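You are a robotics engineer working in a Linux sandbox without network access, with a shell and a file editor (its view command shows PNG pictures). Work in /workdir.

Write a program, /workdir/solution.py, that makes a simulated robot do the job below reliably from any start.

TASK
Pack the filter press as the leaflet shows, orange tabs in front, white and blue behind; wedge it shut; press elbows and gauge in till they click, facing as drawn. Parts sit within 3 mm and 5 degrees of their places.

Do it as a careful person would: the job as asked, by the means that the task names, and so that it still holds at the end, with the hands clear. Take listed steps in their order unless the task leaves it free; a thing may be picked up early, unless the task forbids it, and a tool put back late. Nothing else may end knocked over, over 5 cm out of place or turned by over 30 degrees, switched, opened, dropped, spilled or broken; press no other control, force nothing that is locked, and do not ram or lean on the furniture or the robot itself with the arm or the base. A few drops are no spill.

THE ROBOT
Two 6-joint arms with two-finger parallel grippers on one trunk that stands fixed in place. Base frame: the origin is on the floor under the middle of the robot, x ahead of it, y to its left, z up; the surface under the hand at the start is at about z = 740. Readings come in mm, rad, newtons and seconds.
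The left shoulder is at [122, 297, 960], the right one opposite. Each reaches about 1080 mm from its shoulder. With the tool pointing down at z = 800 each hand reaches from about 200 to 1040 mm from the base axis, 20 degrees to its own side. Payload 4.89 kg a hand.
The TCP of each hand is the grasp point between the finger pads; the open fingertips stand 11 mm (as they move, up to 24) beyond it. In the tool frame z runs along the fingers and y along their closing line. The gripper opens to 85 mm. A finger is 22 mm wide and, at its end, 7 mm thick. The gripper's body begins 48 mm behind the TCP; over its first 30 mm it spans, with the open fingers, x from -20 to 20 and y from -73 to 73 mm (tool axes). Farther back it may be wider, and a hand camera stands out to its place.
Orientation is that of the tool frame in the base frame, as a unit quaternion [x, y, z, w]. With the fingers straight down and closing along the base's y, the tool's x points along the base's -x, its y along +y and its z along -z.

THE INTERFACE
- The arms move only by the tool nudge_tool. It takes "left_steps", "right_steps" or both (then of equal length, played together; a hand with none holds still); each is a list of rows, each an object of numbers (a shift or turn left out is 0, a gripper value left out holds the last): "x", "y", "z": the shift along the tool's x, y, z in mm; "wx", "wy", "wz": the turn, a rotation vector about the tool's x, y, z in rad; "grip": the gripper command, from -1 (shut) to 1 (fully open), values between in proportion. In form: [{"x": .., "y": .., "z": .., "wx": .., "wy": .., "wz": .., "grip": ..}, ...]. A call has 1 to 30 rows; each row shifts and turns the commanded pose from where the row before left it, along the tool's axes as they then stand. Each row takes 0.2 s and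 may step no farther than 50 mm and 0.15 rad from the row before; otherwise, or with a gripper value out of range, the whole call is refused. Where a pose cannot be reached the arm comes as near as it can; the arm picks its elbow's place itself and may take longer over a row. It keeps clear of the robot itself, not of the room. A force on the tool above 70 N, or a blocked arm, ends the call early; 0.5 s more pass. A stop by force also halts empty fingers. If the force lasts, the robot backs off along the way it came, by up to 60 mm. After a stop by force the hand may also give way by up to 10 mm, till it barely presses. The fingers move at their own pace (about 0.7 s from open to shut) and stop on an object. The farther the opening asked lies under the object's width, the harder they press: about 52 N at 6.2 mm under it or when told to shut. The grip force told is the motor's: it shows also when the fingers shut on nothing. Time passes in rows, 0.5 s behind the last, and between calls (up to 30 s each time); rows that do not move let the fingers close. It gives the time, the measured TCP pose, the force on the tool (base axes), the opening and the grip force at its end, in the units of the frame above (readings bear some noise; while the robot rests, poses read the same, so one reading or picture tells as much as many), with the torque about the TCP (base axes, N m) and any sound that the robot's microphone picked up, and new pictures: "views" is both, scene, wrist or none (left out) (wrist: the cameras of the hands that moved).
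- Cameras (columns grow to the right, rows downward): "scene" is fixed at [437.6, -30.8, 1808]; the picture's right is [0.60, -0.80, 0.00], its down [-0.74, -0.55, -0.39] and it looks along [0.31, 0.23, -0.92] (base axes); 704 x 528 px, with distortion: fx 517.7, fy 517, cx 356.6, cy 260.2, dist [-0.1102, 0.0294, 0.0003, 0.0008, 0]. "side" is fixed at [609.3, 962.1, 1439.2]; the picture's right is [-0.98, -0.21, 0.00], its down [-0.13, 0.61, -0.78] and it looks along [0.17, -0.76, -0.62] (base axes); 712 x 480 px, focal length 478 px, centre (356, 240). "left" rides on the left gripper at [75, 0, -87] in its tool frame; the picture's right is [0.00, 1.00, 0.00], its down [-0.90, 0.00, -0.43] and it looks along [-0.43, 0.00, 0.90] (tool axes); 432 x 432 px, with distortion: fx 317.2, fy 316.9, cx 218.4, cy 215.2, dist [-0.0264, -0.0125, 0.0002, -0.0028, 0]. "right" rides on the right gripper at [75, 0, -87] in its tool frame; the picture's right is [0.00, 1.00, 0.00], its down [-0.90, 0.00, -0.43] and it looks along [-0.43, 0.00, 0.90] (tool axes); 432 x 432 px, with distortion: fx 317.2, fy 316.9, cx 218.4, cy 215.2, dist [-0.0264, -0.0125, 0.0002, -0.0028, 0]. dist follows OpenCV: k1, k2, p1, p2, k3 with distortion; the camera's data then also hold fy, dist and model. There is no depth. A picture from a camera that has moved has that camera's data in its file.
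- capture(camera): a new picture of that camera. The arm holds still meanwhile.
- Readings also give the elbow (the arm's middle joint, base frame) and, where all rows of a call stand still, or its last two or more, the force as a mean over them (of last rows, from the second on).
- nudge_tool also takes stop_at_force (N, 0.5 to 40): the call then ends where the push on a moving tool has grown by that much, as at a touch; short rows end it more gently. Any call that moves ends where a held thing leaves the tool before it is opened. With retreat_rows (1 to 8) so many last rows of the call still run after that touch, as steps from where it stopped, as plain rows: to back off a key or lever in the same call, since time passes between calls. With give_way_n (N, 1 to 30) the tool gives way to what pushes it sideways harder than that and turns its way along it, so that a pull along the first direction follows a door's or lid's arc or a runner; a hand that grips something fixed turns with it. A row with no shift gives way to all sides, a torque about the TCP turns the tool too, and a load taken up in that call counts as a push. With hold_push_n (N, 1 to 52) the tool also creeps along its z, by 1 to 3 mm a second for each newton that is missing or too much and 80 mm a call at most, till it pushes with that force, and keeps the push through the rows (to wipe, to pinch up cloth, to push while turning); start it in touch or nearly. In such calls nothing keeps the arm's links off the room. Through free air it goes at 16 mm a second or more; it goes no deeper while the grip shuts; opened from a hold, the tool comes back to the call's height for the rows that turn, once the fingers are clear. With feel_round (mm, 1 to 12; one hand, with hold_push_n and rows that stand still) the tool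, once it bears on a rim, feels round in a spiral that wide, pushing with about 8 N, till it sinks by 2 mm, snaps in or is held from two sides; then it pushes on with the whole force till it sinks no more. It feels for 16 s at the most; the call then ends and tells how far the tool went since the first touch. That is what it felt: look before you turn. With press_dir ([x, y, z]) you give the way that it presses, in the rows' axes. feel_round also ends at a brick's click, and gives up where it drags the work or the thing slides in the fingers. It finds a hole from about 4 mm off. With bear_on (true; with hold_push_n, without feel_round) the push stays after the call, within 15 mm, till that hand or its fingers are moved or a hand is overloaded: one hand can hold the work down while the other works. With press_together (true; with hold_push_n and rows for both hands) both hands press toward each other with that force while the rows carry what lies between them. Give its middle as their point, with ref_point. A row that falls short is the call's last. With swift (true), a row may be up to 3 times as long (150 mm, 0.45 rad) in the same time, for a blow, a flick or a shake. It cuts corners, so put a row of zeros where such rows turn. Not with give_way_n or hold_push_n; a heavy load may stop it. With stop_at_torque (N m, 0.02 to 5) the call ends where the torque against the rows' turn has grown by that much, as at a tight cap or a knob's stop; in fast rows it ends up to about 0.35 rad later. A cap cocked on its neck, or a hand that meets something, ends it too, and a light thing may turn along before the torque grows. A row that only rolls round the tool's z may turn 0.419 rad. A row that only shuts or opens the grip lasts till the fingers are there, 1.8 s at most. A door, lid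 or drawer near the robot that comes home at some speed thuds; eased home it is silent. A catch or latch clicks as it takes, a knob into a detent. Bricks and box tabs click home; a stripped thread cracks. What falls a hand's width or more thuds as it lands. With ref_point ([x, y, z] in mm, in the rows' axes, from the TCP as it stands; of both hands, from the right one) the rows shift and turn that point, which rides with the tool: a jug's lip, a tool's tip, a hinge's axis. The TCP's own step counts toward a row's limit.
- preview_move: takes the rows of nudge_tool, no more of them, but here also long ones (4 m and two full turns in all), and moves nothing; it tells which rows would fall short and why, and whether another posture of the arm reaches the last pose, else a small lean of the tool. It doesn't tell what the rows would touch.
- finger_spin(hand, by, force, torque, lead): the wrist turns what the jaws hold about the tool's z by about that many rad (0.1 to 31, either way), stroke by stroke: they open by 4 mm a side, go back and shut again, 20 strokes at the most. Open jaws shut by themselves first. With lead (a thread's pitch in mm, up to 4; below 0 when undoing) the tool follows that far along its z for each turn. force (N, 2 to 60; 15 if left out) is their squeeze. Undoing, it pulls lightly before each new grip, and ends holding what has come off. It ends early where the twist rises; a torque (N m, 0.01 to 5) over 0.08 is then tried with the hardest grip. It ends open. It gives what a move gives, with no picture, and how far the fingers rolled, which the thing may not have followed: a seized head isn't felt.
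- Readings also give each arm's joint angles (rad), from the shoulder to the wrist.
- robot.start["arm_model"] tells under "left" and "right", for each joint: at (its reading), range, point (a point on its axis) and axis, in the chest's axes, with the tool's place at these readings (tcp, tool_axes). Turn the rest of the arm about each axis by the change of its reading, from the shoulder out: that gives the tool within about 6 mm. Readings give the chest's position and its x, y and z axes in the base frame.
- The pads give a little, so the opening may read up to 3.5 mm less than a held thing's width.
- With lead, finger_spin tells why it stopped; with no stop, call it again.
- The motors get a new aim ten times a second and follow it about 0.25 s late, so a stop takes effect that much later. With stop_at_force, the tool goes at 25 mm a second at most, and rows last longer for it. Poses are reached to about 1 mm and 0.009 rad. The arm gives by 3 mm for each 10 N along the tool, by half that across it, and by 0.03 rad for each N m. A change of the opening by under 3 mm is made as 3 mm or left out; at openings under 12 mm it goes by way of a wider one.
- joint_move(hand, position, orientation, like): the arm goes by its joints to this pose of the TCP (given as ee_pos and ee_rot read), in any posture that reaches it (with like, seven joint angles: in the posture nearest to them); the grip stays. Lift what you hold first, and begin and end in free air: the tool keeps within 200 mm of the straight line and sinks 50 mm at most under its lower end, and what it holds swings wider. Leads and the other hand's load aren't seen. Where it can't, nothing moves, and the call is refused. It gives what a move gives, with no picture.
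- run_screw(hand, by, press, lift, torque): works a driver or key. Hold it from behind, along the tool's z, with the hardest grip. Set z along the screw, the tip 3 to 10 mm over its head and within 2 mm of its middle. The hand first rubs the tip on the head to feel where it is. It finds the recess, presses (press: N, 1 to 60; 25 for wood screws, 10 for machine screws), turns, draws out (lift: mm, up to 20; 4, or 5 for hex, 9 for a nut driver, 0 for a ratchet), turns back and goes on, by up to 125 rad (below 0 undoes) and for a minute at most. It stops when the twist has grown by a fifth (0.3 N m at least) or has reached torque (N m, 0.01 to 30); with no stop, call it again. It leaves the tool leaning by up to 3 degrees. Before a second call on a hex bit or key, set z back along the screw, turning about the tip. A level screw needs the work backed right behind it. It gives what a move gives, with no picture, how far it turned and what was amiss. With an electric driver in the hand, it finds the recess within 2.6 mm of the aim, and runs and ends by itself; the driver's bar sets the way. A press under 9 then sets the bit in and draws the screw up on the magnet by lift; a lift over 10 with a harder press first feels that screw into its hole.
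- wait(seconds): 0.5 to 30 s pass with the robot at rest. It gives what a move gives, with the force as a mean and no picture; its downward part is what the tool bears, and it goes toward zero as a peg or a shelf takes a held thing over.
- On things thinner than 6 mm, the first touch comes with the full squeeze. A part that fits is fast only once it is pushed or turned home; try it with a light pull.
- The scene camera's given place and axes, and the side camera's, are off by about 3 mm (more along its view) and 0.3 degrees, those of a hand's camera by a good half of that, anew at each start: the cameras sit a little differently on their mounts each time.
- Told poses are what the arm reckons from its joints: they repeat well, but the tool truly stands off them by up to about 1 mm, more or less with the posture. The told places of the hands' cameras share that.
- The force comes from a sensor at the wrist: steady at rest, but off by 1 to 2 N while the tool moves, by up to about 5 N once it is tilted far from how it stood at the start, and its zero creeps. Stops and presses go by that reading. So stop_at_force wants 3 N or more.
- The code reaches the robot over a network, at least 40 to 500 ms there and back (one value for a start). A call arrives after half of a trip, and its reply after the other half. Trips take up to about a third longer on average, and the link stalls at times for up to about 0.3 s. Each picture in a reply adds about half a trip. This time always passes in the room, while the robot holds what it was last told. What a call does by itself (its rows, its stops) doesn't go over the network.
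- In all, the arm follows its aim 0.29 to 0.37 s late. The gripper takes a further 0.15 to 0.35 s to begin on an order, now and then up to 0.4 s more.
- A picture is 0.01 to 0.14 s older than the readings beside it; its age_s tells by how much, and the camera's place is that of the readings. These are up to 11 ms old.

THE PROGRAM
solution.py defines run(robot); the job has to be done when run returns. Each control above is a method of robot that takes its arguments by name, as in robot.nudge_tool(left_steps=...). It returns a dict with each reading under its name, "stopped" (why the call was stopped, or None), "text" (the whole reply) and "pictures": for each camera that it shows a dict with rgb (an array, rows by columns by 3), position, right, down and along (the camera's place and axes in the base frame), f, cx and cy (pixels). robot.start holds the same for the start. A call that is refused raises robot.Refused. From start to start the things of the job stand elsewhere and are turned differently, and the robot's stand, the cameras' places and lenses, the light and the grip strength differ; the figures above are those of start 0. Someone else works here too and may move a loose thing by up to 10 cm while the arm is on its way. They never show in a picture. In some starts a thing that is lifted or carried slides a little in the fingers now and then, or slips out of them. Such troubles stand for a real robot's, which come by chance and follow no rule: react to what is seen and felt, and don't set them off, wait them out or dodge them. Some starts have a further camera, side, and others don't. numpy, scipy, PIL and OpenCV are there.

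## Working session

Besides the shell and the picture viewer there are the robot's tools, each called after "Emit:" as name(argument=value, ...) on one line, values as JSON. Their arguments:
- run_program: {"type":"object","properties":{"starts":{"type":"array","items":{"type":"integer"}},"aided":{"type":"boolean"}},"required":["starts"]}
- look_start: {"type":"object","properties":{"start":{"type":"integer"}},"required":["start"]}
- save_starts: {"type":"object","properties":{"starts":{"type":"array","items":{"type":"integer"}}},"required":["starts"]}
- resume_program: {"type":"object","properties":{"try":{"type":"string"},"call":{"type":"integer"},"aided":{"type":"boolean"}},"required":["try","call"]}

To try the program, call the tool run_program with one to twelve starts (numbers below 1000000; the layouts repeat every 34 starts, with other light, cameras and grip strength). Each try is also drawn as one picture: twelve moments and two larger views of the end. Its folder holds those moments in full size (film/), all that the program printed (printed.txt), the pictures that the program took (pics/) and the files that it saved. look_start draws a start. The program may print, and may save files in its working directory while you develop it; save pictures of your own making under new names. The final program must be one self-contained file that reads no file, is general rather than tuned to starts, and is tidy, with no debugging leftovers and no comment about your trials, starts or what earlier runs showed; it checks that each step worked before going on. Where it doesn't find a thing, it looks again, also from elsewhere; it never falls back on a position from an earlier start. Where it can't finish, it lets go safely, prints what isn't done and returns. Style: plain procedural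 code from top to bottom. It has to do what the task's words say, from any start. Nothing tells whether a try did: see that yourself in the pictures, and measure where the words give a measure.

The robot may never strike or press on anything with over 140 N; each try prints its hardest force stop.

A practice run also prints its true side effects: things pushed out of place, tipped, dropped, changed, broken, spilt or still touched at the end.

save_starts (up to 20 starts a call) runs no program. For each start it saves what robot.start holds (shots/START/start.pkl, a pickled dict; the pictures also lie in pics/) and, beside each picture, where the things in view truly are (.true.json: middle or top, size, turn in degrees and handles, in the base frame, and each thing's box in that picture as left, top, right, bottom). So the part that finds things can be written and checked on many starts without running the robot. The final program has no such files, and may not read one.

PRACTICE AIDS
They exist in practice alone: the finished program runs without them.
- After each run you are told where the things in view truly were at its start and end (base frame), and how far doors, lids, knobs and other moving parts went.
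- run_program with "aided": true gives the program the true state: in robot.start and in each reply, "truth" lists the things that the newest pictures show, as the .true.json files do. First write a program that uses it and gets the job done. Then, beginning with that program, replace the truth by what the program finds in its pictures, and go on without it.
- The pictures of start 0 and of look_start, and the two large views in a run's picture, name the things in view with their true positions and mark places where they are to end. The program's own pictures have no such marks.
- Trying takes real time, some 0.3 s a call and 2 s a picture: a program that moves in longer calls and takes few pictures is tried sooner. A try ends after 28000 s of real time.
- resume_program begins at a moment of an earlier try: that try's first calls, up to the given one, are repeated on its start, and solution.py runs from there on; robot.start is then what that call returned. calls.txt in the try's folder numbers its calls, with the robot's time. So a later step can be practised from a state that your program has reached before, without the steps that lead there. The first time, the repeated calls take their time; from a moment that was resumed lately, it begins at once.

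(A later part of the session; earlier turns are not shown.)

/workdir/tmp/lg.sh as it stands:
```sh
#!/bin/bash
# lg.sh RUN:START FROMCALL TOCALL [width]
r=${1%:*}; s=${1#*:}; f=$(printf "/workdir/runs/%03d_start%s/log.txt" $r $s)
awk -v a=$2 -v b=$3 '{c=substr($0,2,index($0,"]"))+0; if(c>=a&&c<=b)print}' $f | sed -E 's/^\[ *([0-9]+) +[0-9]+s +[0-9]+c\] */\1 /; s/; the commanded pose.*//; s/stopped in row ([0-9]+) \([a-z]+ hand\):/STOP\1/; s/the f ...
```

Emit:
run_program(starts=[13,15,18,27,30,32,2,3], aided=true)

```text
start 13: the program ran to its end; ended at 748 s after 239 calls; force stops 0; side effects: none; picture: runs/013_start13/film.png
truly, at the start (base frame, mm): filter press stand middle [733.0, 29.0, 793.0], turned 127.0 degrees; white filter plate middle [625.0, -329.0, 812.0], turned -118.0 degrees; orange cake frame middle [699.0, 246.0, 812.0], turned -86.0 degrees; blue wash plate middle [607.0, -362.0, 812.0], turned -118.0 degrees; orange cake frame middle [697.0, 284.0, 812.0], turned -86.0 degrees; white filter plate middle [643.0, -295.0, 812.0], turned 62.0 degrees; orange cake frame middle [694.0, 322.0, 812.0], turned 94.0 degrees; blue wash plate middle [660.0, -262.0, 812.0], turned -118.0 degrees; orange cake frame middle [691.0, 360.0, 812.0], turned -86.0 degrees; white filter plate middle [696.0, -195.0, 812.0], turned -118.0 degrees; orange cake frame middle [688.0, 398.0, 812.0], turned -86.0 degrees; blue wash plate middle [678.0, -228.0, 812.0], turned -118.0 degrees; press follower middle [685.0, 435.0, 812.0], turned -86.0 degrees; closing wedge middle [589.0, -396.0, 812.0], turned -118.0 degrees; red feed elbow middle [781.0, 288.0, 747.0], turned 127.0 degrees; blue filtrate elbow middle [523.0, 292.0, 747.0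], turned -8.0 degrees
truly, at the end (base frame, mm): filter press stand middle [733.0, 29.0, 793.0], turned 127.0 degrees; white filter plate middle [747.0, 12.0, 812.0], turned 127.0 degrees; orange cake frame middle [703.0, 66.0, 812.0], turned 127.0 degrees; blue wash plate middle [696.0, 78.0, 812.0], turned 127.0 degrees; orange cake frame middle [720.0, 44.0, 812.0], turned 127.0 degrees; white filter plate middle [713.0, 56.0, 812.0], turned 127.0 degrees; orange cake frame middle [738.0, 22.0, 812.0], turned 127.0 degrees; blue wash plate middle [730.0, 34.0, 812.0], turned 127.0 degrees; orange cake frame middle [754.0, 0.0, 812.0], turned 127.0 degrees; white filter plate middle [781.0, -33.0, 812.0], turned 127.0 degrees; orange cake frame middle [771.0, -22.0, 812.0], turned 127.0 degrees; blue wash plate middle [764.0, -10.0, 812.0], turned 127.0 degrees; press follower middle [686.0, 91.0, 812.0], turned 128.0 degrees; closing wedge middle [674.0, 107.0, 812.0], turned 128.0 degrees; red feed elbow middle [782.0, 288.0, 747.0], turned 127.0 degrees; blue filtrate elbow middle [523.0, 292.0, 747.0], turned -8.0 degrees
Trying again: there is no free way for the left hand.
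Trying again: there is no free way for the left hand.
Trying again: there is no free way for the left hand.
Trying again: there is no free way for the left hand.
Trying again: there is no free way for the left hand.
Trying again: there is no free way for the left hand.
Trying again: there is no free way for the left hand.
Trying again: there is no free way for the left hand.
Trying again: there is no free way for the left hand.
Trying again: there is no free way for the left hand.
Trying again: there is no free way for the left hand.
Trying again: there is no free way for the left hand.
Trying again: there is no free way for the left hand.
Trying again: there is no free way for the left hand.
Trying again: there is no free way for the left hand.
Trying again: there is no free way for the left hand.
Trying again: there is no free way for the left hand.
Trying again: there is no free way for the left hand.
Trying again: there is no free way for the left hand.
Trying again: there is no free way for the left hand.
Trying again: there is no free way for the left hand.
Trying again: there is no free way for the left hand.
Trying again: there is no free way for the left hand.
Giving up: the red elbow does not get to its place.
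Not in place: red elbow (part 14), blue elbow (part 15), gauge (part 16).
w0.6/1.5 o0.9/0.6 b0.4/1.1 o1.0/0.3 w0.2/1.1 o0.6/0.3 b0.1/1.1 o1.3/0.2 w0.9/0.3 o1.3/0.9 b0.4/0.5 f0.2/0.9 w0.5/0.5 r373.6/89.2

start 15: the program ran to its end; ended at 948 s after 353 calls; force stops 0; side effects: none; picture: runs/013_start15/film.png
truly, at the start (base frame, mm): filter press stand middle [854.0, -19.0, 793.0], turned -83.0 degrees; white filter plate middle [681.0, -408.0, 812.0], turned -97.0 degrees; orange cake frame middle [862.0, 231.0, 812.0], turned -89.0 degrees; blue wash plate middle [676.0, -445.0, 812.0], turned -97.0 degrees; orange cake frame middle [861.0, 268.0, 812.0], turned -89.0 degrees; white filter plate middle [685.0, -370.0, 812.0], turned 83.0 degrees; orange cake frame middle [860.0, 306.0, 812.0], turned 91.0 degrees; blue wash plate middle [690.0, -332.0, 812.0], turned -97.0 degrees; orange cake frame middle [860.0, 344.0, 812.0], turned -89.0 degrees; white filter plate middle [699.0, -257.0, 812.0], turned -97.0 degrees; orange cake frame middle [859.0, 382.0, 812.0], turned -89.0 degrees; blue wash plate middle [694.0, -295.0, 812.0], turned -97.0 degrees; press follower middle [858.0, 420.0, 812.0], turned -89.0 degrees; closing wedge middle [672.0, -483.0, 812.0], turned -97.0 degrees; red feed elbow middle [672.0, -16.0, 747.0], turned 70.0 degrees; blue filtrate elbow middle [673.0, 74.0, 747.0], turned 60.0 degrees
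truly, at the end (base frame, mm): filter press stand middle [854.0, -19.0, 793.0], turned -83.0 degrees; white filter plate middle [851.0, 3.0, 812.0], turned -83.0 degrees; orange cake frame middle [859.0, -67.0, 812.0], turned -83.0 degrees; blue wash plate middle [855.0, -25.0, 812.0], turned -83.0 degrees; orange cake frame middle [850.0, 17.0, 812.0], turned -83.0 degrees; white filter plate middle [857.0, -53.0, 812.0], turned -83.0 degrees; orange cake frame middle [845.0, 44.0, 812.0], turned -83.0 degrees; blue wash plate middle [848.0, 31.0, 812.0], turned -83.0 degrees; orange cake frame middle [853.0, -11.0, 812.0], turned -83.0 degrees; white filter plate middle [844.0, 59.0, 812.0], turned -83.0 degrees; orange cake frame middle [856.0, -39.0, 812.0], turned -83.0 degrees; blue wash plate middle [861.0, -81.0, 812.0], turned -83.0 degrees; press follower middle [864.0, -96.0, 812.0], turned -83.0 degrees; closing wedge middle [867.0, -116.0, 812.0], turned -82.0 degrees; red feed elbow middle [809.0, 124.0, 820.0], turned -82.0 degrees; blue filtrate elbow middle [860.0, 131.0, 820.0], turned -83.0 degrees
The press is packed, wedged and fitted.
w0.8/0.3 o0.4/0.6 b0.6/0.5 o0.8/0.1 w0.2/0.1 o0.3/0.4 b0.2/0.4 o0.4/0.6 w0.9/0.1 o1.0/0.2 b1.1/0.6 f0.3/1.1 w0.2/0.1 r0.7/0.2 b0.3/0.9 g0.3/0.8

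start 18: the program ran to its end; ended at 1982 s after 607 calls; force stops 0; side effects: none; picture: runs/013_start18/film.png
truly, at the start (base frame, mm): filter press stand middle [716.0, 93.0, 793.0], turned -161.0 degrees; white filter plate middle [722.0, -231.0, 812.0], turned -81.0 degrees; orange cake frame middle [784.0, 249.0, 812.0], turned -89.0 degrees; blue wash plate middle [727.0, -268.0, 812.0], turned -81.0 degrees; orange cake frame middle [784.0, 287.0, 812.0], turned -89.0 degrees; white filter plate middle [716.0, -193.0, 812.0], turned 99.0 degrees; orange cake frame middle [783.0, 325.0, 812.0], turned 91.0 degrees; blue wash plate middle [711.0, -156.0, 812.0], turned -81.0 degrees; orange cake frame middle [782.0, 363.0, 812.0], turned -89.0 degrees; white filter plate middle [699.0, -80.0, 812.0], turned -81.0 degrees; orange cake frame middle [781.0, 401.0, 812.0], turned -89.0 degrees; blue wash plate middle [705.0, -118.0, 812.0], turned -81.0 degrees; press follower middle [780.0, 439.0, 812.0], turned -89.0 degrees; closing wedge middle [733.0, -306.0, 812.0], turned -81.0 degrees; red feed elbow middle [897.0, 475.0, 747.0], turned 11.0 degrees; blue filtrate elbow middle [607.0, 502.0, 747.0], turned -135.0 degrees
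truly, at the end (base frame, mm): filter press stand middle [716.0, 93.0, 793.0], turned -161.0 degrees; white filter plate middle [684.0, 82.0, 812.0], turned -161.0 degrees; orange cake frame middle [671.0, 76.0, 812.0], turned -161.0 degrees; blue wash plate middle [763.0, 109.0, 812.0], turned -161.0 degrees; orange cake frame middle [724.0, 94.0, 812.0], turned -161.0 degrees; white filter plate middle [737.0, 100.0, 812.0], turned -161.0 degrees; orange cake frame middle [698.0, 85.0, 812.0], turned -161.0 degrees; blue wash plate middle [658.0, 71.0, 812.0], turned -160.0 degrees; orange cake frame middle [750.0, 104.0, 812.0], turned -161.0 degrees; white filter plate middle [790.0, 118.0, 812.0], turned -161.0 degrees; orange cake frame middle [777.0, 113.0, 812.0], turned -161.0 degrees; blue wash plate middle [710.0, 91.0, 812.0], turned -161.0 degrees; press follower middle [642.0, 67.0, 812.0], turned -160.0 degrees; closing wedge middle [623.0, 60.0, 812.0], turned -160.0 degrees; red feed elbow middle [847.0, 166.0, 821.0], turned -164.0 degrees; blue filtrate elbow middle [607.0, 502.0, 747.0], turned -135.0 degrees
 something on its way down.
Trying again: the white plate met something on its way down.
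Trying again: the white plate met something on its way down.
Trying again: the white plate met something on its way down.
Trying again: the white plate met something on its way down.
Trying again: the white plate met something on its way down.
Trying again: the white plate met something on its way down.
Trying again: the white plate met something on its way down.
Trying again: the white plate met something on its way down.
Trying again: the white plate met something on its way down.
Trying again: the white plate met something on its way down.
Trying again: the white plate met something on its way down.
Trying again: the white plate met something on its way down.
Trying again: the white plate met something on its way down.
Trying again: the white plate met something on its way down.
Trying again: the orange frame met something on its way down.
Trying again: the orange frame met something on its way down.
Trying again: there is no place to put the red elbow down.
Trying again: there is no place to put the red elbow down.
Trying again: there is no place to put the red elbow down.
Trying again: there is no place to put the red elbow down.
Trying again: there is no place to put the red elbow down.
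Trying again: there is no place to put the red elbow down.
Trying again: there is no place to put the red elbow down.
Trying again: there is no place to put the red elbow down.
Trying again: there is no place to put the red elbow down.
Trying again: there is no place to put the red elbow down.
Trying again: there is no place to put the red elbow down.
Trying again: there is no place to put the red elbow down.
Trying again: there is no place to put the red elbow down.
Trying again: there is no place to put the red elbow down.
Trying again: there is no place to put the red elbow down.
Trying again: there is no place to put the red elbow down.
Trying again: there is no place to put the red elbow down.
Trying again: there is no place to put the red elbow down.
Trying again: there is no place to put the red elbow down.
Trying again: there is no place to put the red elbow down.
Trying again: there is no place to put the red elbow down.
Giving up: the red elbow does not get to its place.
Not in place: red elbow (part 14), blue elbow (part 15), gauge (part 16).
w1.5/1.3 o0.6/0.3 b0.4/0.4 o0.5/0.3 w0.2/0.7 o0.8/0.3 b0.6/0.6 o1.3/0.2 w0.3/0.5 o0.2/0.2* b1.0/0.3 f0.5/0.5** w0.5/0.7 r7.7/0.4

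start 27: the program ran to its end; ended at 869 s after 343 calls; force stops 1, the hardest at 70 N; side effects: none; picture: runs/013_start27/film.png
truly, at the start (base frame, mm): filter press stand middle [793.0, 64.0, 793.0], turned 178.0 degrees; white filter plate middle [747.0, -213.0, 812.0], turned -111.0 degrees; orange cake frame middle [873.0, 304.0, 812.0], turned -95.0 degrees; blue wash plate middle [733.0, -248.0, 812.0], turned -111.0 degrees; orange cake frame middle [876.0, 342.0, 812.0], turned -95.0 degrees; white filter plate middle [760.0, -177.0, 812.0], turned 69.0 degrees; orange cake frame middle [879.0, 379.0, 812.0], turned 85.0 degrees; blue wash plate middle [774.0, -142.0, 812.0], turned -111.0 degrees; orange cake frame middle [883.0, 417.0, 812.0], turned -95.0 degrees; white filter plate middle [800.0, -70.0, 812.0], turned -111.0 degrees; orange cake frame middle [886.0, 455.0, 812.0], turned -95.0 degrees; blue wash plate middle [787.0, -106.0, 812.0], turned -111.0 degrees; press follower middle [889.0, 493.0, 812.0], turned -95.0 degrees; closing wedge middle [720.0, -284.0, 812.0], turned -111.0 degrees; red feed elbow middle [770.0, 258.0, 747.0], turned 172.0 degrees; blue filtrate elbow middle [735.0, 515.0, 747.0], turned -68.0 degrees
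truly, at the end (base frame, mm): filter press stand middle [793.0, 64.0, 793.0], turned 178.0 degrees; white filter plate middle [871.0, 62.0, 812.0], turned 178.0 degrees; orange cake frame middle [773.0, 65.0, 812.0], turned 178.0 degrees; blue wash plate middle [787.0, 65.0, 812.0], turned 178.0 degrees; orange cake frame middle [801.0, 63.0, 812.0], turned 178.0 degrees; white filter plate middle [759.0, 66.0, 812.0], turned 178.0 degrees; orange cake frame middle [745.0, 67.0, 812.0], turned 178.0 degrees; blue wash plate middle [731.0, 66.0, 812.0], turned 178.0 degrees; orange cake frame middle [857.0, 62.0, 812.0], turned 178.0 degrees; white filter plate middle [815.0, 64.0, 812.0], turned 178.0 degrees; orange cake frame middle [829.0, 64.0, 812.0], turned 178.0 degrees; blue wash plate middle [843.0, 63.0, 812.0], turned 178.0 degrees; press follower middle [715.0, 67.0, 812.0], turned 178.0 degrees; closing wedge middle [695.0, 67.0, 812.0], turned 178.0 degrees; red feed elbow middle [941.0, 84.0, 820.0], turned 177.0 degrees; blue filtrate elbow middle [939.0, 33.0, 820.0], turned 179.0 degrees
The press is packed, wedged and fitted.
w0.3/0.3 o0.2/0.2 b0.7/0.2 o0.5/0.4 w0.5/0.3 o0.9/0.2 b0.1/0.4 o0.8/0.2 w0.0/0.7 o0.7/0.9 b0.6/0.7 f1.1/0.2 w0.8/0.1 r0.7/2.3 b0.5/0.5 g1.5/0.4

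start 30: the program ran to its end; ended at 1118 s after 388 calls; force stops 0; side effects: none; picture: runs/013_start30/film.png
truly, at the start (base frame, mm): filter press stand middle [829.0, 76.0, 793.0], turned -93.0 degrees; white filter plate middle [771.0, -319.0, 812.0], turned -91.0 degrees; orange cake frame middle [819.0, 349.0, 812.0], turned -106.0 degrees; blue wash plate middle [770.0, -357.0, 812.0], turned -91.0 degrees; orange cake frame middle [830.0, 386.0, 812.0], turned -106.0 degrees; white filter plate middle [771.0, -281.0, 812.0], turned 89.0 degrees; orange cake frame middle [840.0, 422.0, 812.0], turned 74.0 degrees; blue wash plate middle [772.0, -243.0, 812.0], turned -91.0 degrees; orange cake frame middle [850.0, 459.0, 812.0], turned -106.0 degrees; white filter plate middle [773.0, -167.0, 812.0], turned -91.0 degrees; orange cake frame middle [860.0, 495.0, 812.0], turned -106.0 degrees; blue wash plate middle [772.0, -205.0, 812.0], turned -91.0 degrees; press follower middle [871.0, 532.0, 812.0], turned -106.0 degrees; closing wedge middle [770.0, -395.0, 812.0], turned -91.0 degrees; red feed elbow middle [709.0, 155.0, 747.0], turned -14.0 degrees; blue filtrate elbow middle [629.0, 393.0, 747.0], turned 90.0 degrees
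truly, at the end (base frame, mm): filter press stand middle [829.0, 76.0, 793.0], turned -93.0 degrees; white filter plate middle [830.0, 98.0, 812.0], turned -93.0 degrees; orange cake frame middle [825.0, 28.0, 812.0], turned -93.0 degrees; blue wash plate middle [829.0, 70.0, 812.0], turned -93.0 degrees; orange cake frame middle [828.0, 56.0, 812.0], turned -93.0 degrees; white filter plate middle [826.0, 42.0, 812.0], turned -93.0 degrees; orange cake frame middle [833.0, 140.0, 812.0], turned -93.0 degrees; blue wash plate middle [832.0, 126.0, 812.0], turned -93.0 degrees; orange cake frame middle [828.0, 84.0, 812.0], turned -93.0 degrees; white filter plate middle [832.0, 154.0, 812.0], turned -93.0 degrees; orange cake frame middle [830.0, 112.0, 812.0], turned -93.0 degrees; blue wash plate middle [825.0, 14.0, 812.0], turned -93.0 degrees; press follower middle [825.0, -2.0, 812.0], turned -93.0 degrees; closing wedge middle [822.0, -23.0, 812.0], turned -93.0 degrees; red feed elbow middle [811.0, 225.0, 820.0], turned -94.0 degrees; blue filtrate elbow middle [863.0, 222.0, 820.0], turned -94.0 degrees
Trying again: the right hand missed the gauge.
Trying again: the gauge is not where it was.
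The press is packed, wedged and fitted.
w0.9/0.2 o0.9/0.3 b0.3/0.5 o1.1/0.4 w0.5/0.4 o0.6/0.7 b0.6/1.2 o0.9/0.3 w0.7/0.3 o0.9/0.4 b0.4/0.6 f1.3/1.4 w1.5/0.3 r0.3/1.6 b0.2/0.2 g0.6/0.7

start 32: the program ran to its end; ended at 969 s after 337 calls; force stops 0; side effects: none; picture: runs/013_start32/film.png
truly, at the start (base frame, mm): filter press stand middle [779.0, 31.0, 793.0], turned -96.0 degrees; white filter plate middle [697.0, -368.0, 812.0], turned -75.0 degrees; orange cake frame middle [753.0, 250.0, 812.0], turned -90.0 degrees; blue wash plate middle [707.0, -405.0, 812.0], turned -75.0 degrees; orange cake frame middle [753.0, 288.0, 812.0], turned -90.0 degrees; white filter plate middle [687.0, -332.0, 812.0], turned 105.0 degrees; orange cake frame middle [753.0, 326.0, 812.0], turned 90.0 degrees; blue wash plate middle [677.0, -295.0, 812.0], turned -75.0 degrees; orange cake frame middle [753.0, 364.0, 812.0], turned -90.0 degrees; white filter plate middle [657.0, -222.0, 812.0], turned -75.0 degrees; orange cake frame middle [753.0, 402.0, 812.0], turned -90.0 degrees; blue wash plate middle [667.0, -258.0, 812.0], turned -75.0 degrees; press follower middle [753.0, 440.0, 812.0], turned -90.0 degrees; closing wedge middle [717.0, -442.0, 812.0], turned -75.0 degrees; red feed elbow middle [836.0, 403.0, 747.0], turned -95.0 degrees; blue filtrate elbow middle [720.0, 522.0, 747.0], turned 100.0 degrees
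truly, at the end (base frame, mm): filter press stand middle [779.0, 31.0, 793.0], turned -96.0 degrees; white filter plate middle [775.0, -3.0, 812.0], turned -96.0 degrees; orange cake frame middle [783.0, 66.0, 812.0], turned -96.0 degrees; blue wash plate middle [778.0, 25.0, 812.0], turned -96.0 degrees; orange cake frame middle [780.0, 39.0, 812.0], turned -96.0 degrees; white filter plate middle [781.0, 53.0, 812.0], turned -96.0 degrees; orange cake frame middle [785.0, 94.0, 812.0], turned -96.0 degrees; blue wash plate middle [773.0, -31.0, 812.0], turned -96.0 degrees; orange cake frame middle [776.0, 11.0, 812.0], turned -96.0 degrees; white filter plate middle [787.0, 108.0, 812.0], turned -96.0 degrees; orange cake frame middle [774.0, -17.0, 812.0], turned -96.0 degrees; blue wash plate middle [785.0, 80.0, 812.0], turned -96.0 degrees; press follower middle [770.0, -47.0, 812.0], turned -96.0 degrees; closing wedge middle [769.0, -67.0, 812.0], turned -96.0 degrees; red feed elbow middle [769.0, 181.0, 820.0], turned -95.0 degrees; blue filtrate elbow middle [821.0, 175.0, 820.0], turned -95.0 degrees
The press is packed, wedged and fitted.
w0.9/0.3 o1.0/0.2 b0.6/0.3 o0.6/0.2 w0.8/0.3 o0.3/0.3 b0.2/0.2 o0.6/0.1 w0.2/0.4 o0.2/0.2 b0.5/0.3 f0.6/0.2 w0.6/0.1 r0.5/0.9 b0.3/1.8 g0.9/0.8

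start 2: the program ran to its end; ended at 733 s after 282 calls; force stops 0; side effects: none; picture: runs/013_start2/film.png
truly, at the start (base frame, mm): filter press stand middle [762.0, 50.0, 793.0], turned -87.0 degrees; white filter plate middle [793.0, -314.0, 812.0], turned -111.0 degrees; orange cake frame middle [826.0, 272.0, 812.0], turned -70.0 degrees; blue wash plate middle [779.0, -349.0, 812.0], turned -111.0 degrees; orange cake frame middle [813.0, 307.0, 812.0], turned -70.0 degrees; white filter plate middle [807.0, -279.0, 812.0], turned 69.0 degrees; orange cake frame middle [799.0, 343.0, 812.0], turned 110.0 degrees; blue wash plate middle [821.0, -243.0, 812.0], turned -111.0 degrees; orange cake frame middle [786.0, 379.0, 812.0], turned -70.0 degrees; white filter plate middle [848.0, -172.0, 812.0], turned -111.0 degrees; orange cake frame middle [773.0, 414.0, 812.0], turned -70.0 degrees; blue wash plate middle [835.0, -208.0, 812.0], turned -111.0 degrees; press follower middle [760.0, 450.0, 812.0], turned -70.0 degrees; closing wedge middle [766.0, -385.0, 812.0], turned -111.0 degrees; red feed elbow middle [571.0, 380.0, 747.0], turned -64.0 degrees; blue filtrate elbow middle [778.0, 576.0, 747.0], turned -72.0 degrees
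truly, at the end (base frame, mm): filter press stand middle [762.0, 50.0, 793.0], turned -87.0 degrees; white filter plate middle [758.0, 128.0, 812.0], turned -87.0 degrees; orange cake frame middle [759.0, 114.0, 812.0], turned -87.0 degrees; blue wash plate middle [766.0, -11.0, 812.0], turned -87.0 degrees; orange cake frame middle [760.0, 86.0, 812.0], turned -87.0 degrees; white filter plate middle [763.0, 16.0, 812.0], turned -87.0 degrees; orange cake frame middle [765.0, 3.0, 812.0], turned -87.0 degrees; blue wash plate middle [763.0, 44.0, 812.0], turned -87.0 degrees; orange cake frame middle [763.0, 58.0, 812.0], turned -87.0 degrees; white filter plate middle [761.0, 72.0, 812.0], turned -87.0 degrees; orange cake frame middle [763.0, 30.0, 812.0], turned -87.0 degrees; blue wash plate middle [761.0, 100.0, 812.0], turned -87.0 degrees; press follower middle [766.0, -28.0, 812.0], turned -87.0 degrees; closing wedge middle [768.0, -48.0, 812.0], turned -86.0 degrees; red feed elbow middle [728.0, 197.0, 820.0], turned -85.0 degrees; blue filtrate elbow middle [635.0, 86.0, 747.0], turned -58.0 degrees
Trying again: there is no place to put the blue elbow down.
Trying again: there is no place to put the blue elbow down.
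Trying again: there is no place to put the blue elbow down.
Trying again: there is no place to put the blue elbow down.
Trying again: there is no place to put the blue elbow down.
Trying again: there is no place to put the blue elbow down.
Trying again: there is no place to put the blue elbow down.
Trying again: there is no place to put the blue elbow down.
Trying again: there is no place to put the blue elbow down.
Trying again: there is no place to put the blue elbow down.
Trying again: there is no place to put the blue elbow down.
Trying again: there is no place to put the blue elbow down.
Trying again: there is no place to put the blue elbow down.
Trying again: there is no place to put the blue elbow down.
Trying again: there is no place to put the blue elbow down.
Trying again: there is no place to put the blue elbow down.
Trying again: there is no place to put the blue elbow down.
Trying again: there is no place to put the blue elbow down.
Trying again: there is no place to put the blue elbow down.
Trying again: there is no place to put the blue elbow down.
Trying again: there is no place to put the blue elbow down.
Trying again: there is no place to put the blue elbow down.
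Giving up: the blue elbow does not get to its place.
Not in place: blue elbow (part 15), gauge (part 16).
w0.2/0.4 o0.2/0.3 b0.7/0.7 o0.4/0.2 w0.3/0.2 o0.7/0.3 b0.2/1.2 o0.8/0.3 w0.9/0.6 o0.4/0.2 b0.3/1.0 f0.9/0.4 w0.9/0.5 r0.3/1.1 b193.6/93.2

start 3: the program ran to its end; ended at 872 s after 356 calls; force stops 0; side effects: none; picture: runs/013_start3/film.png
truly, at the start (base frame, mm): filter press stand middle [489.0, -20.0, 793.0], turned -90.0 degrees; white filter plate middle [692.0, -399.0, 812.0], turned -98.0 degrees; orange cake frame middle [699.0, 167.0, 812.0], turned -79.0 degrees; blue wash plate middle [687.0, -437.0, 812.0], turned -98.0 degrees; orange cake frame middle [692.0, 205.0, 812.0], turned -79.0 degrees; white filter plate middle [697.0, -361.0, 812.0], turned 82.0 degrees; orange cake frame middle [684.0, 242.0, 812.0], turned 101.0 degrees; blue wash plate middle [702.0, -324.0, 812.0], turned -98.0 degrees; orange cake frame middle [677.0, 279.0, 812.0], turned -79.0 degrees; white filter plate middle [712.0, -248.0, 812.0], turned -98.0 degrees; orange cake frame middle [670.0, 316.0, 812.0], turned -79.0 degrees; blue wash plate middle [707.0, -286.0, 812.0], turned -98.0 degrees; press follower middle [662.0, 354.0, 812.0], turned -79.0 degrees; closing wedge middle [682.0, -474.0, 812.0], turned -98.0 degrees; red feed elbow middle [510.0, 467.0, 747.0], turned 2.0 degrees; blue filtrate elbow middle [644.0, 88.0, 747.0], turned -122.0 degrees
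truly, at the end (base frame, mm): filter press stand middle [489.0, -20.0, 793.0], turned -90.0 degrees; white filter plate middle [489.0, -54.0, 812.0], turned -90.0 degrees; orange cake frame middle [488.0, 44.0, 812.0], turned -90.0 degrees; blue wash plate middle [489.0, -82.0, 812.0], turned -90.0 degrees; orange cake frame middle [489.0, 16.0, 812.0], turned -90.0 degrees; white filter plate middle [488.0, 2.0, 812.0], turned -90.0 degrees; orange cake frame middle [487.0, -68.0, 812.0], turned -90.0 degrees; blue wash plate middle [490.0, -26.0, 812.0], turned -90.0 degrees; orange cake frame middle [490.0, -12.0, 812.0], turned -90.0 degrees; white filter plate middle [489.0, 58.0, 812.0], turned -90.0 degrees; orange cake frame middle [488.0, -40.0, 812.0], turned -90.0 degrees; blue wash plate middle [490.0, 30.0, 812.0], turned -90.0 degrees; press follower middle [488.0, -98.0, 812.0], turned -90.0 degrees; closing wedge middle [488.0, -118.0, 812.0], turned -90.0 degrees; red feed elbow middle [464.0, 128.0, 820.0], turned -91.0 degrees; blue filtrate elbow middle [515.0, 127.0, 820.0], turned -90.0 degrees
Trying again: the white plate met something on its way down.
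The press is packed, wedged and fitted.
w0.3/0.5 o1.0/0.2 b0.9/0.3 o0.6/0.3 w0.4/0.6 o0.6/0.4 b0.8/0.3 o0.7/0.3 w0.8/1.6 o1.0/0.4 b0.4/0.1 f0.5/0.2 w0.3/0.3 r0.5/1.2 b0.2/0.3 g0.6/1.2
```

```bash
cd /workdir && ls runs/013_start13 && tmp/lg.sh 13:13 228 239 200 | head -60
```

```text
calls.txt
dev.pkl
film
film.png
log.txt
pics
printed.txt
solution.py
228 > left 30  [799.3, 313.6, 822.4] F [1.4, 0.0, 0.7] w 31.2
229 > left 2  [799.4, 313.8, 822.3] F [0.6, 0.2, 0.5] w 31.2
230 #173 track red elbow [v230] 0.89 moved [0.5, -0.1, -1.3] [-0.4, -0.5, -0.1]
230 close_on left red elbow grasp(w17 o30 c0.4)
231 > left 2  [791.9, 308.3, 809.7] F [0.9, 0.1, 1.5] w 31.2
232 > left 10 {saf: 7} [771.7, 293.6, 766.4] F [1.0, 0.1, 0.8] w 31.2
233 > left 1  [771.7, 293.8, 766.7] F [0.9, 0.7, 1.4] w 16.9
234 > left 9 {saf: 15} [771.5, 293.7, 811.0] F [0.5, 0.7, -0.1] w 16.9
235 #174 track red elbow [v235] 0.88 moved [-0.1, 1.0, 1.2] [-0.8, 0.2, 0.7]
235 hand_over left red elbow
235 = False
235 put_down left red elbow
235 pick_to_seat [red elbow] [837.4, -64.6, 810.9] yaw 127.2 z [0.0, 0.0, 1.0]
235 = [left,red elbow,grasp(w17 o30 c0.4)]
235 !! there is no free way for the left hand
235 hand_over left red elbow
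235 = False
235 put_down left red elbow
235 pick_to_seat [red elbow] [837.4, -64.6, 810.9] yaw 127.2 z [0.0, 0.0, 1.0]
235 = [left,red elbow,grasp(w17 o30 c0.4)]
235 !! there is no free way for the left hand
235 hand_over left red elbow
235 = False
235 put_down left red elbow
235 pick_to_seat [red elbow] [837.4, -64.6, 810.9] yaw 127.2 z [0.0, 0.0, 1.0]
235 = [left,red elbow,grasp(w17 o30 c0.4)]
235 !! there is no free way for the left hand
235 hand_over left red elbow
235 = False
235 put_down left red elbow
235 pick_to_seat [red elbow] [837.4, -64.6, 810.9] yaw 127.2 z [0.0, 0.0, 1.0]
235 = [left,red elbow,grasp(w17 o30 c0.4)]
235 !! there is no free way for the left hand
235 hand_over left red elbow
235 = False
235 put_down left red elbow
235 pick_to_seat [red elbow] [837.4, -64.6, 810.9] yaw 127.2 z [0.0, 0.0, 1.0]
235 = [left,red elbow,grasp(w17 o30 c0.4)]
235 !! there is no free way for the left hand
235 hand_over left red elbow
235 = False
235 put_down left red elbow
235 pick_to_seat [red elbow] [837.4, -64.6, 810.9] yaw 127.2 z [0.0, 0.0, 1.0]
235 = [left,red elbow,grasp(w17 o30 c0.4)]
235 !! there is no free way for the left hand
235 hand_over left red elbow
235 = False
235 put_down left red elbow
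235 pick_to_seat [red elbow] [837.4, -64.6, 810.9] yaw 127.2 z [0.0, 0.0, 1.0]
235 = [left,red elbow,grasp(w17 o30 c0.4)]
235 !! there is no free way for the left hand
235 hand_over left red elbow
235 = False
235 put_down left red elbow
235 pick_to_seat [red elbow] [837.4, -64.6, 810.9] yaw 127.2 z [0.0, 0.0, 1.0]
235 = [left,red elbow,grasp(w17 o30 c0.4)]
235 !! there is no free way for the left hand
235 hand_over left red elbow
235 = False
235 put_down left red elbow
```

```bash
cd /workdir && tmp/lg.sh 13:2 255 282 200 | head -70
```

```text
256 #195 track stand [v255] 0.81 moved [1.7, -0.9, -0.0] [0.0, 0.0, 0.5]
256 aligned v256 [0.3, -0.3, -0.9]
256 #198 track red elbow [v255,v1256] 0.84 moved [-0.0, -0.1, 0.3] [-0.0, -0.0, 1.1]
256 = True
256 misfit red elbow [-0.0, -0.1, 0.3] [-0.0, -0.0, 1.1] True
256 install blue elbow [-137,26,71]
256 pick_to_seat [blue elbow] [780.8, 188.6, 810.8] yaw -86.9 z [-0.0, -0.0, 1.0]
256 = [left,blue elbow,grasp(w17 o30 c0.4)]
256 take left blue elbow grasp(w17 o30 c0.4)
257 > right 26  [278.2, -680.5, 1108.7] F [0.4, -0.7, 0.8] w 30.3
258 > left 15  [791.9, 569.2, 828.6] F [0.4, 0.0, -0.3] w 30.3
259 #199 track blue elbow [v259] 0.78 moved [-0.4, 0.1, -0.5] [-0.2, 0.0, -0.1]
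259 close_on left blue elbow grasp(w17 o30 c0.4)
260 > left 2  [793.0, 569.2, 815.5] F [0.8, 0.3, -0.7] w 30.3
261 > left 11 {saf: 7} [793.1, 569.2, 765.9] F [0.7, 0.5, -0.6] w 30.3
262 > left 1  [793.1, 569.1, 766.1] F [0.8, 0.0, -0.6] w 16.6
263 > left 9 {saf: 15} [793.1, 569.2, 811.5] F [0.8, 0.3, -0.9] w 16.6
264 #200 track blue elbow [v264] 0.81 moved [0.3, 0.2, 0.3] [-3.0, 0.7, -0.2]
264 hand_over left blue elbow
265 > left 20  [651.3, 101.6, 835.5] F [1.9, 0.2, -2.9] w 16.6
266 > right 30  [573.3, -17.5, 959.0] F [-1.4, 0.8, 0.0] w 30.3
267 > right 7  [594.9, 37.6, 888.4] F [-2.2, 0.4, -0.7] w 30.3
269 #201 track blue elbow [v268,v269] 0.76 moved [0.4, 0.6, 0.4] [-0.8, 0.9, 0.1]
269 close_on right blue elbow grasp(w16.8 o29.8 c0.0)
270 > right 2  [602.8, 46.0, 879.7] F [-2.1, 0.2, -1.2] w 30.3
271 > right 11 {saf: 7} [625.0, 72.9, 844.2] F [-2.2, 0.4, -0.7] w 30.3
272 > right 1  [625.3, 72.9, 843.9] F [-2.6, 0.2, -0.5] w 17.0
273 > left 1  [651.3, 101.3, 835.4] F [1.8, 0.6, -2.9] w 30.3
274 > left 14 {saf: 15} [651.0, 147.2, 881.7] F [1.4, 0.7, -3.8] w 30.3
276 #202 track blue elbow [v275,v276] 0.65 moved [0.4, 0.4, 0.5] [1.8, -2.0, 0.4]
276 = True
276 hand_over right blue elbow
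276 = False
276 put_down right blue elbow
276 !! there is no place to put the blue elbow down
277 > left 19  [276.5, 678.3, 1109.4] F [1.3, -0.1, -0.9] w 30.3
277 hand_over right blue elbow
277 = False
277 put_down right blue elbow
277 !! there is no place to put the blue elbow down
277 hand_over right blue elbow
277 = False
277 put_down right blue elbow
277 !! there is no place to put the blue elbow down
277 hand_over right blue elbow
277 = False
277 put_down right blue elbow
277 !! there is no place to put the blue elbow down
277 hand_over right blue elbow
277 = False
277 put_down right blue elbow
277 !! there is no place to put the blue elbow down
277 hand_over right blue elbow
277 = False
277 put_down right blue elbow
277 !! there is no place to put the blue elbow down
277 hand_over right blue elbow
277 = False
277 put_down right blue elbow
277 !! there is no place to put the blue elbow down
277 hand_over right blue elbow
277 = False
277 put_down right blue elbow
277 !! there is no place to put the blue elbow down
277 hand_over right blue elbow
277 = False
277 put_down right blue elbow
277 !! there is no place to put the blue elbow down
277 hand_over right blue elbow
277 = False
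```

```bash
cd /workdir && cat tmp/mkresume.py; cat tmp/t6.py; cat tmp/plan_draw.py; cat tmp/build.sh; nproc
```

```text
# mkresume.py RUN:START CALL -> tmp/dev_resume.py
import sys,glob,pickle,base64
a=sys.argv[1].split(':');R=glob.glob(f'/workdir/runs/{int(a[0]):03d}_start{a[1]}')[0];D=pickle.load(open(R+'/dev.pkl','rb'))
if len(sys.argv)<3: print(sorted(D['saves']));sys.exit()
c=max(k for k in D['saves'] if k<=int(sys.argv[2]));print(R,'call',c)
open('/workdir/tmp/dev_resume.py','w').write(f'''
import base64 as _b64
class _Up(_pk.Unpickler):
    def persistent_load(self, k): return shape_of(k)
def start_up(robot):
    st, w, seat = _Up(_io.BytesIO(_zl.decompress(_b64.b64decode("{base64.b64encode(D['saves'][c]).decode()}")))).load()
    world[:] = w; state.update(st, robot=robot, views={{}}); _D["skip"] = [s for _, s in SEATS[:[s for _, s in SEATS].index(seat)]]; _D["call"] = {c}
def survey(): pass
_install2 = install
def install(kind, seat):
    if seat not in _D["skip"]: _install2(kind, seat)
''')
exec(open('/workdir/tmp/core.py').read())
class R: pass
def setup(s):
    r=R();r.start=st=start(s);start_up(r);p=st['pictures']['scene'];g=wood_gain(p['rgb'])
    v=make_view(p,g,[gripper(state['tool'][h],85) for h in HANDS],2);state['top']=map_table(v);th=truth(s)
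    f=f'/workdir/tmp/w{s}.pkl'
    if not os.path.exists(f):
        out={}
        S=[x for x in th if 'stand' in x['name']][0];world.append(new_thing('stand',shift((*S['centre'][:2],740))@turn(Z,S['yaw'])))
        for kind in RACKS:
            m=[x for x in th if any(k in x['name'] for k in(('orange','follower') if 'frame' in kind else('plate','wedge')))]
            c=np.array([x['centre'][:2] for x in m]);d=c[np.argmax(c[:,1])]-c[np.argmin(c[:,1])];a=np.degrees(np.arctan2(d[1],d[0]))
            world.append(new_thing(kind,shift((*c.mean(0),740))@turn(Z,a)))
            for x in m:
                k=[k for k in PLATES if k.split()[0] in x['name']][0];world.append(new_thing(k,shift((*x['centre'][:2],740))@turn(Z,x['yaw'])))
        fit(world[:],[v],(10,10,3,.3,.3,.3));d=shift((*S['centre'][:2],740))@turn(Z,S['yaw'])@inv(world[0]['pose']);put(world,[t['pose'] for t in world],d);v['pose']=d@v['pose']
        vs=[v]
        for c in('side','left','right'):
            if c in st['pictures']:
                q=st['pictures'][c];g=wood_gain(q['rgb']);vs.append(make_view(q,np.ones(3) if g is None else g,v['hands'],2))
        for kind in('leaflet','bar','red elbow','blue elbow','gauge'):
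            t=new_thing(kind);m=[x for x in th if 'elbow' in x['name'] and kind[:3] in x['name']]
            if m:
                t['pose']=shift((*m[0]['centre'][:2],740))@turn(Z,m[0]['yaw'])@rests(kind)[0];world.append(t);continue
            res=[]
            for w in vs:
                for sp in blots(w,kind):
                    sc=seek(t,[w],sp,BLOTS[kind][3]);res.append((sc+.1*(w is v),t['pose']));t['pose']=None
                if res and max(e[0] for e in res)>.78: break
            if res:
                sc,t['pose']=max(res,key=lambda e:e[0])
                if sc>.65: world.append(t)
                else: print('weak',kind,round(sc,2))
        pickle.dump([(t['kind'],t['pose']) for t in world],open(f,'wb'))
    world[:]=[new_thing(k,p) for k,p in pickle.load(open(f,'rb'))];state['stand']=world[0]
    for t in world:
        if t['kind']=='leaflet': t['doubt']=15
def lean(T): return round(np.degrees(np.arccos(min(1,-T[2,2]))))
if __name__=='__main__':
  for s in map(int,sys.argv[1:]):
    setup(s);out='';t0=time.time();done=[]
    for kind,seat in SEATS:
        goal=state['stand']['pose']@shift(seat);parts=[t for t in world if t['kind']==kind and not any(t is d for d in done)]
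        if not parts: out+=f' {kind}:absent';continue
        plan=pick_to_seat(parts,goal)
        if plan:
            h,part,g=plan;o=f'{h[0]}{lean(part["pose"]@g["pose"])}'
            if not (g['seats'] and can_place(h,part,goal,g,1)):
                tk=taking_grasp(g,seating_grasps(OTHER[h],part,goal),2.5);H=meeting_pose(h,part,g,tk[1]);o+=f'w{g["width"]:.0f}c{g["cost"]:.1f}>{lean(goal@tk[1]["pose"])}c{tk[1]["cost"]:.1f}@{H[:3,3].round().astype(int).tolist()}'
        else:
            part=parts[0];pk=pick_to_rest(parts,goal);o='!'
            if pk:
                o+=f'{pk[0][0]}{lean(part["pose"]@pk[2]["pose"])}w{pk[2]["width"]:.0f}';r=best_rest(pk[0],pk[1],[pk[2]],goal,.5);o+=f'ok{r[1][:3,3].round()}' if r else 'FAIL'
            else: o+='NOPICK'
        part['pose']=goal;done.append(part);out+=' '+('| ' if kind=='red elbow' else '')+o
    print(s,out,f'{time.time()-t0:.0f}s',flush=True)
import sys; A=sys.argv[1:]; sys.argv=['x']; __name__='m'
exec(open('/workdir/tmp/t6.py').read())
ims=[]
for s in map(int,A):
    setup(s); im=np.full((460,620,3),255,np.uint8); P=lambda p:(int(310-p[1]/2.5),int(455-p[0]/2.5))
    for c in CELLS[state['top']]: cv2.circle(im,P(c),1,(200,225,240),-1)
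    for t in world:
        h=carry(t['pose'],t['shape']['hull']); col={'r':(0,0,255),'b':(255,0,0),'g':(0,0,0),'s':(0,120,0),'o':(0,128,255)}.get(t['kind'][0],(120,120,120))
        cv2.polylines(im,[cv2.convexHull(np.array([P(p) for p in h]))],True,col,1)
        if t['kind'] in('stand',): cv2.circle(im,P(carry(t['pose'],(-137,-26,0))),3,(0,0,255),-1)
    for h in HANDS: cv2.circle(im,P(state['arms'][h]['points'][0]),6,(0,0,0),-1)
    ims.append(cv2.putText(im,str(s),(4,14),0,.5,(0,0,0),1))
    print(s,[(t['kind'],t['pose'][:3,3].round().tolist(),t['pose'][:3,2].round(2).tolist()) for t in world if t['kind'] in('gauge','follower')], state['arms']['left']['points'][0])
montage(ims,3)
#!/bin/bash
# build.sh [dev files...]
cd /workdir; cat src/p[0-9]_*.py "$@" > solution.py; python3 -m pyflakes solution.py 2>/dev/null; python3 -c "compile(open('solution.py').read(),'s','exec')"; wc -l solution.py
2
```

```bash
cd /workdir && grep -n "!!\|install \|Trying" runs/013_start18/log.txt | cut -c1-130 | head -90
```

```text
154:[ 39   111s   12c] install white plate [-78.0,0,0]
179:[ 51   147s   13c]    !! the white plate met something on its way down
180:[ 51   147s   13c]   !! the white plate met something on its way down
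208:[ 69   214s   25c]    !! the white plate met something on its way down
209:[ 69   214s   25c]   !! the white plate met something on its way down
236:[ 86   278s   38c]    !! the white plate met something on its way down
237:[ 86   278s   38c]   !! the white plate met something on its way down
264:[103   343s   51c]    !! the white plate met something on its way down
265:[103   343s   51c]   !! the white plate met something on its way down
293:[121   414s   64c]    !! the white plate met something on its way down
294:[121   414s   64c]   !! the white plate met something on its way down
321:[138   478s   76c]    !! the white plate met something on its way down
322:[138   478s   76c]   !! the white plate met something on its way down
349:[155   543s   89c]    !! the white plate met something on its way down
350:[155   543s   89c]   !! the white plate met something on its way down
377:[172   607s  101c]    !! the white plate met something on its way down
378:[172   607s  101c]   !! the white plate met something on its way down
405:[189   671s  113c]    !! the white plate met something on its way down
406:[189   671s  113c]   !! the white plate met something on its way down
433:[206   735s  125c]    !! the white plate met something on its way down
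434:[206   735s  125c]   !! the white plate met something on its way down
461:[223   798s  135c]    !! the white plate met something on its way down
462:[223   798s  135c]   !! the white plate met something on its way down
489:[240   860s  146c]    !! the white plate met something on its way down
490:[240   860s  146c]   !! the white plate met something on its way down
517:[257   923s  157c]    !! the white plate met something on its way down
518:[257   923s  157c]   !! the white plate met something on its way down
545:[274   987s  169c]    !! the white plate met something on its way down
546:[274   987s  169c]   !! the white plate met something on its way down
573:[291  1050s  180c]    !! the white plate met something on its way down
574:[291  1050s  180c]   !! the white plate met something on its way down
602:[309  1119s  191c]    !! the white plate met something on its way down
603:[309  1119s  191c]   !! the white plate met something on its way down
638:[329  1188s  203c] install orange frame [-64.0,0,0]
663:[340  1218s  203c]    !! the orange frame met something on its way down
664:[340  1218s  203c]   !! the orange frame met something on its way down
692:[356  1270s  207c]    !! the orange frame met something on its way down
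693:[356  1270s  207c]   !! the orange frame met something on its way down
731:[376  1332s  211c] install blue plate [-50.0,0,0]
765:[392  1378s  212c] install orange frame [-36.0,0,0]
800:[407  1420s  213c] install white plate [-22.0,0,0]
833:[422  1462s  213c] install orange frame [-8.0,0,0]
869:[437  1504s  215c] install blue plate [6.0,0,0]
902:[452  1547s  216c] install orange frame [20.0,0,0]
939:[468  1594s  217c] install white plate [34.0,0,0]
972:[483  1637s  218c] install orange frame [48.0,0,0]
1040:[510  1712s  220c] install blue plate [62.0,0,0]
1073:[524  1748s  221c] install follower [78,0,0]
1157:[563  1848s  225c] install wedge [98.5,0,0]
1189:[576  1882s  226c] install red elbow [-137,-26,71]
1234:[602  1951s  229c]   !! there is no place to put the red elbow down
1239:[603  1957s  230c]   !! there is no place to put the red elbow down
1243:[603  1957s  230c]   !! there is no place to put the red elbow down
1247:[603  1957s  231c]   !! there is no place to put the red elbow down
1251:[603  1957s  232c]   !! there is no place to put the red elbow down
1255:[603  1957s  232c]   !! there is no place to put the red elbow down
1259:[603  1957s  233c]   !! there is no place to put the red elbow down
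1263:[603  1957s  233c]   !! there is no place to put the red elbow down
1267:[603  1957s  234c]   !! there is no place to put the red elbow down
1271:[603  1957s  234c]   !! there is no place to put the red elbow down
1275:[603  1957s  235c]   !! there is no place to put the red elbow down
1279:[603  1957s  235c]   !! there is no place to put the red elbow down
1283:[603  1957s  236c]   !! there is no place to put the red elbow down
1287:[603  1957s  237c]   !! there is no place to put the red elbow down
1291:[603  1957s  237c]   !! there is no place to put the red elbow down
1295:[603  1957s  238c]   !! there is no place to put the red elbow down
1299:[603  1957s  238c]   !! there is no place to put the red elbow down
1303:[603  1957s  239c]   !! there is no place to put the red elbow down
1307:[603  1957s  239c]   !! there is no place to put the red elbow down
1311:[603  1957s  240c]   !! there is no place to put the red elbow down
1315:[603  1957s  240c]   !! there is no place to put the red elbow down
1316:[603  1957s  240c]  !! the red elbow does not get to its place
1318:[603  1957s  241c]  !! there is no place to put the red elbow down
```

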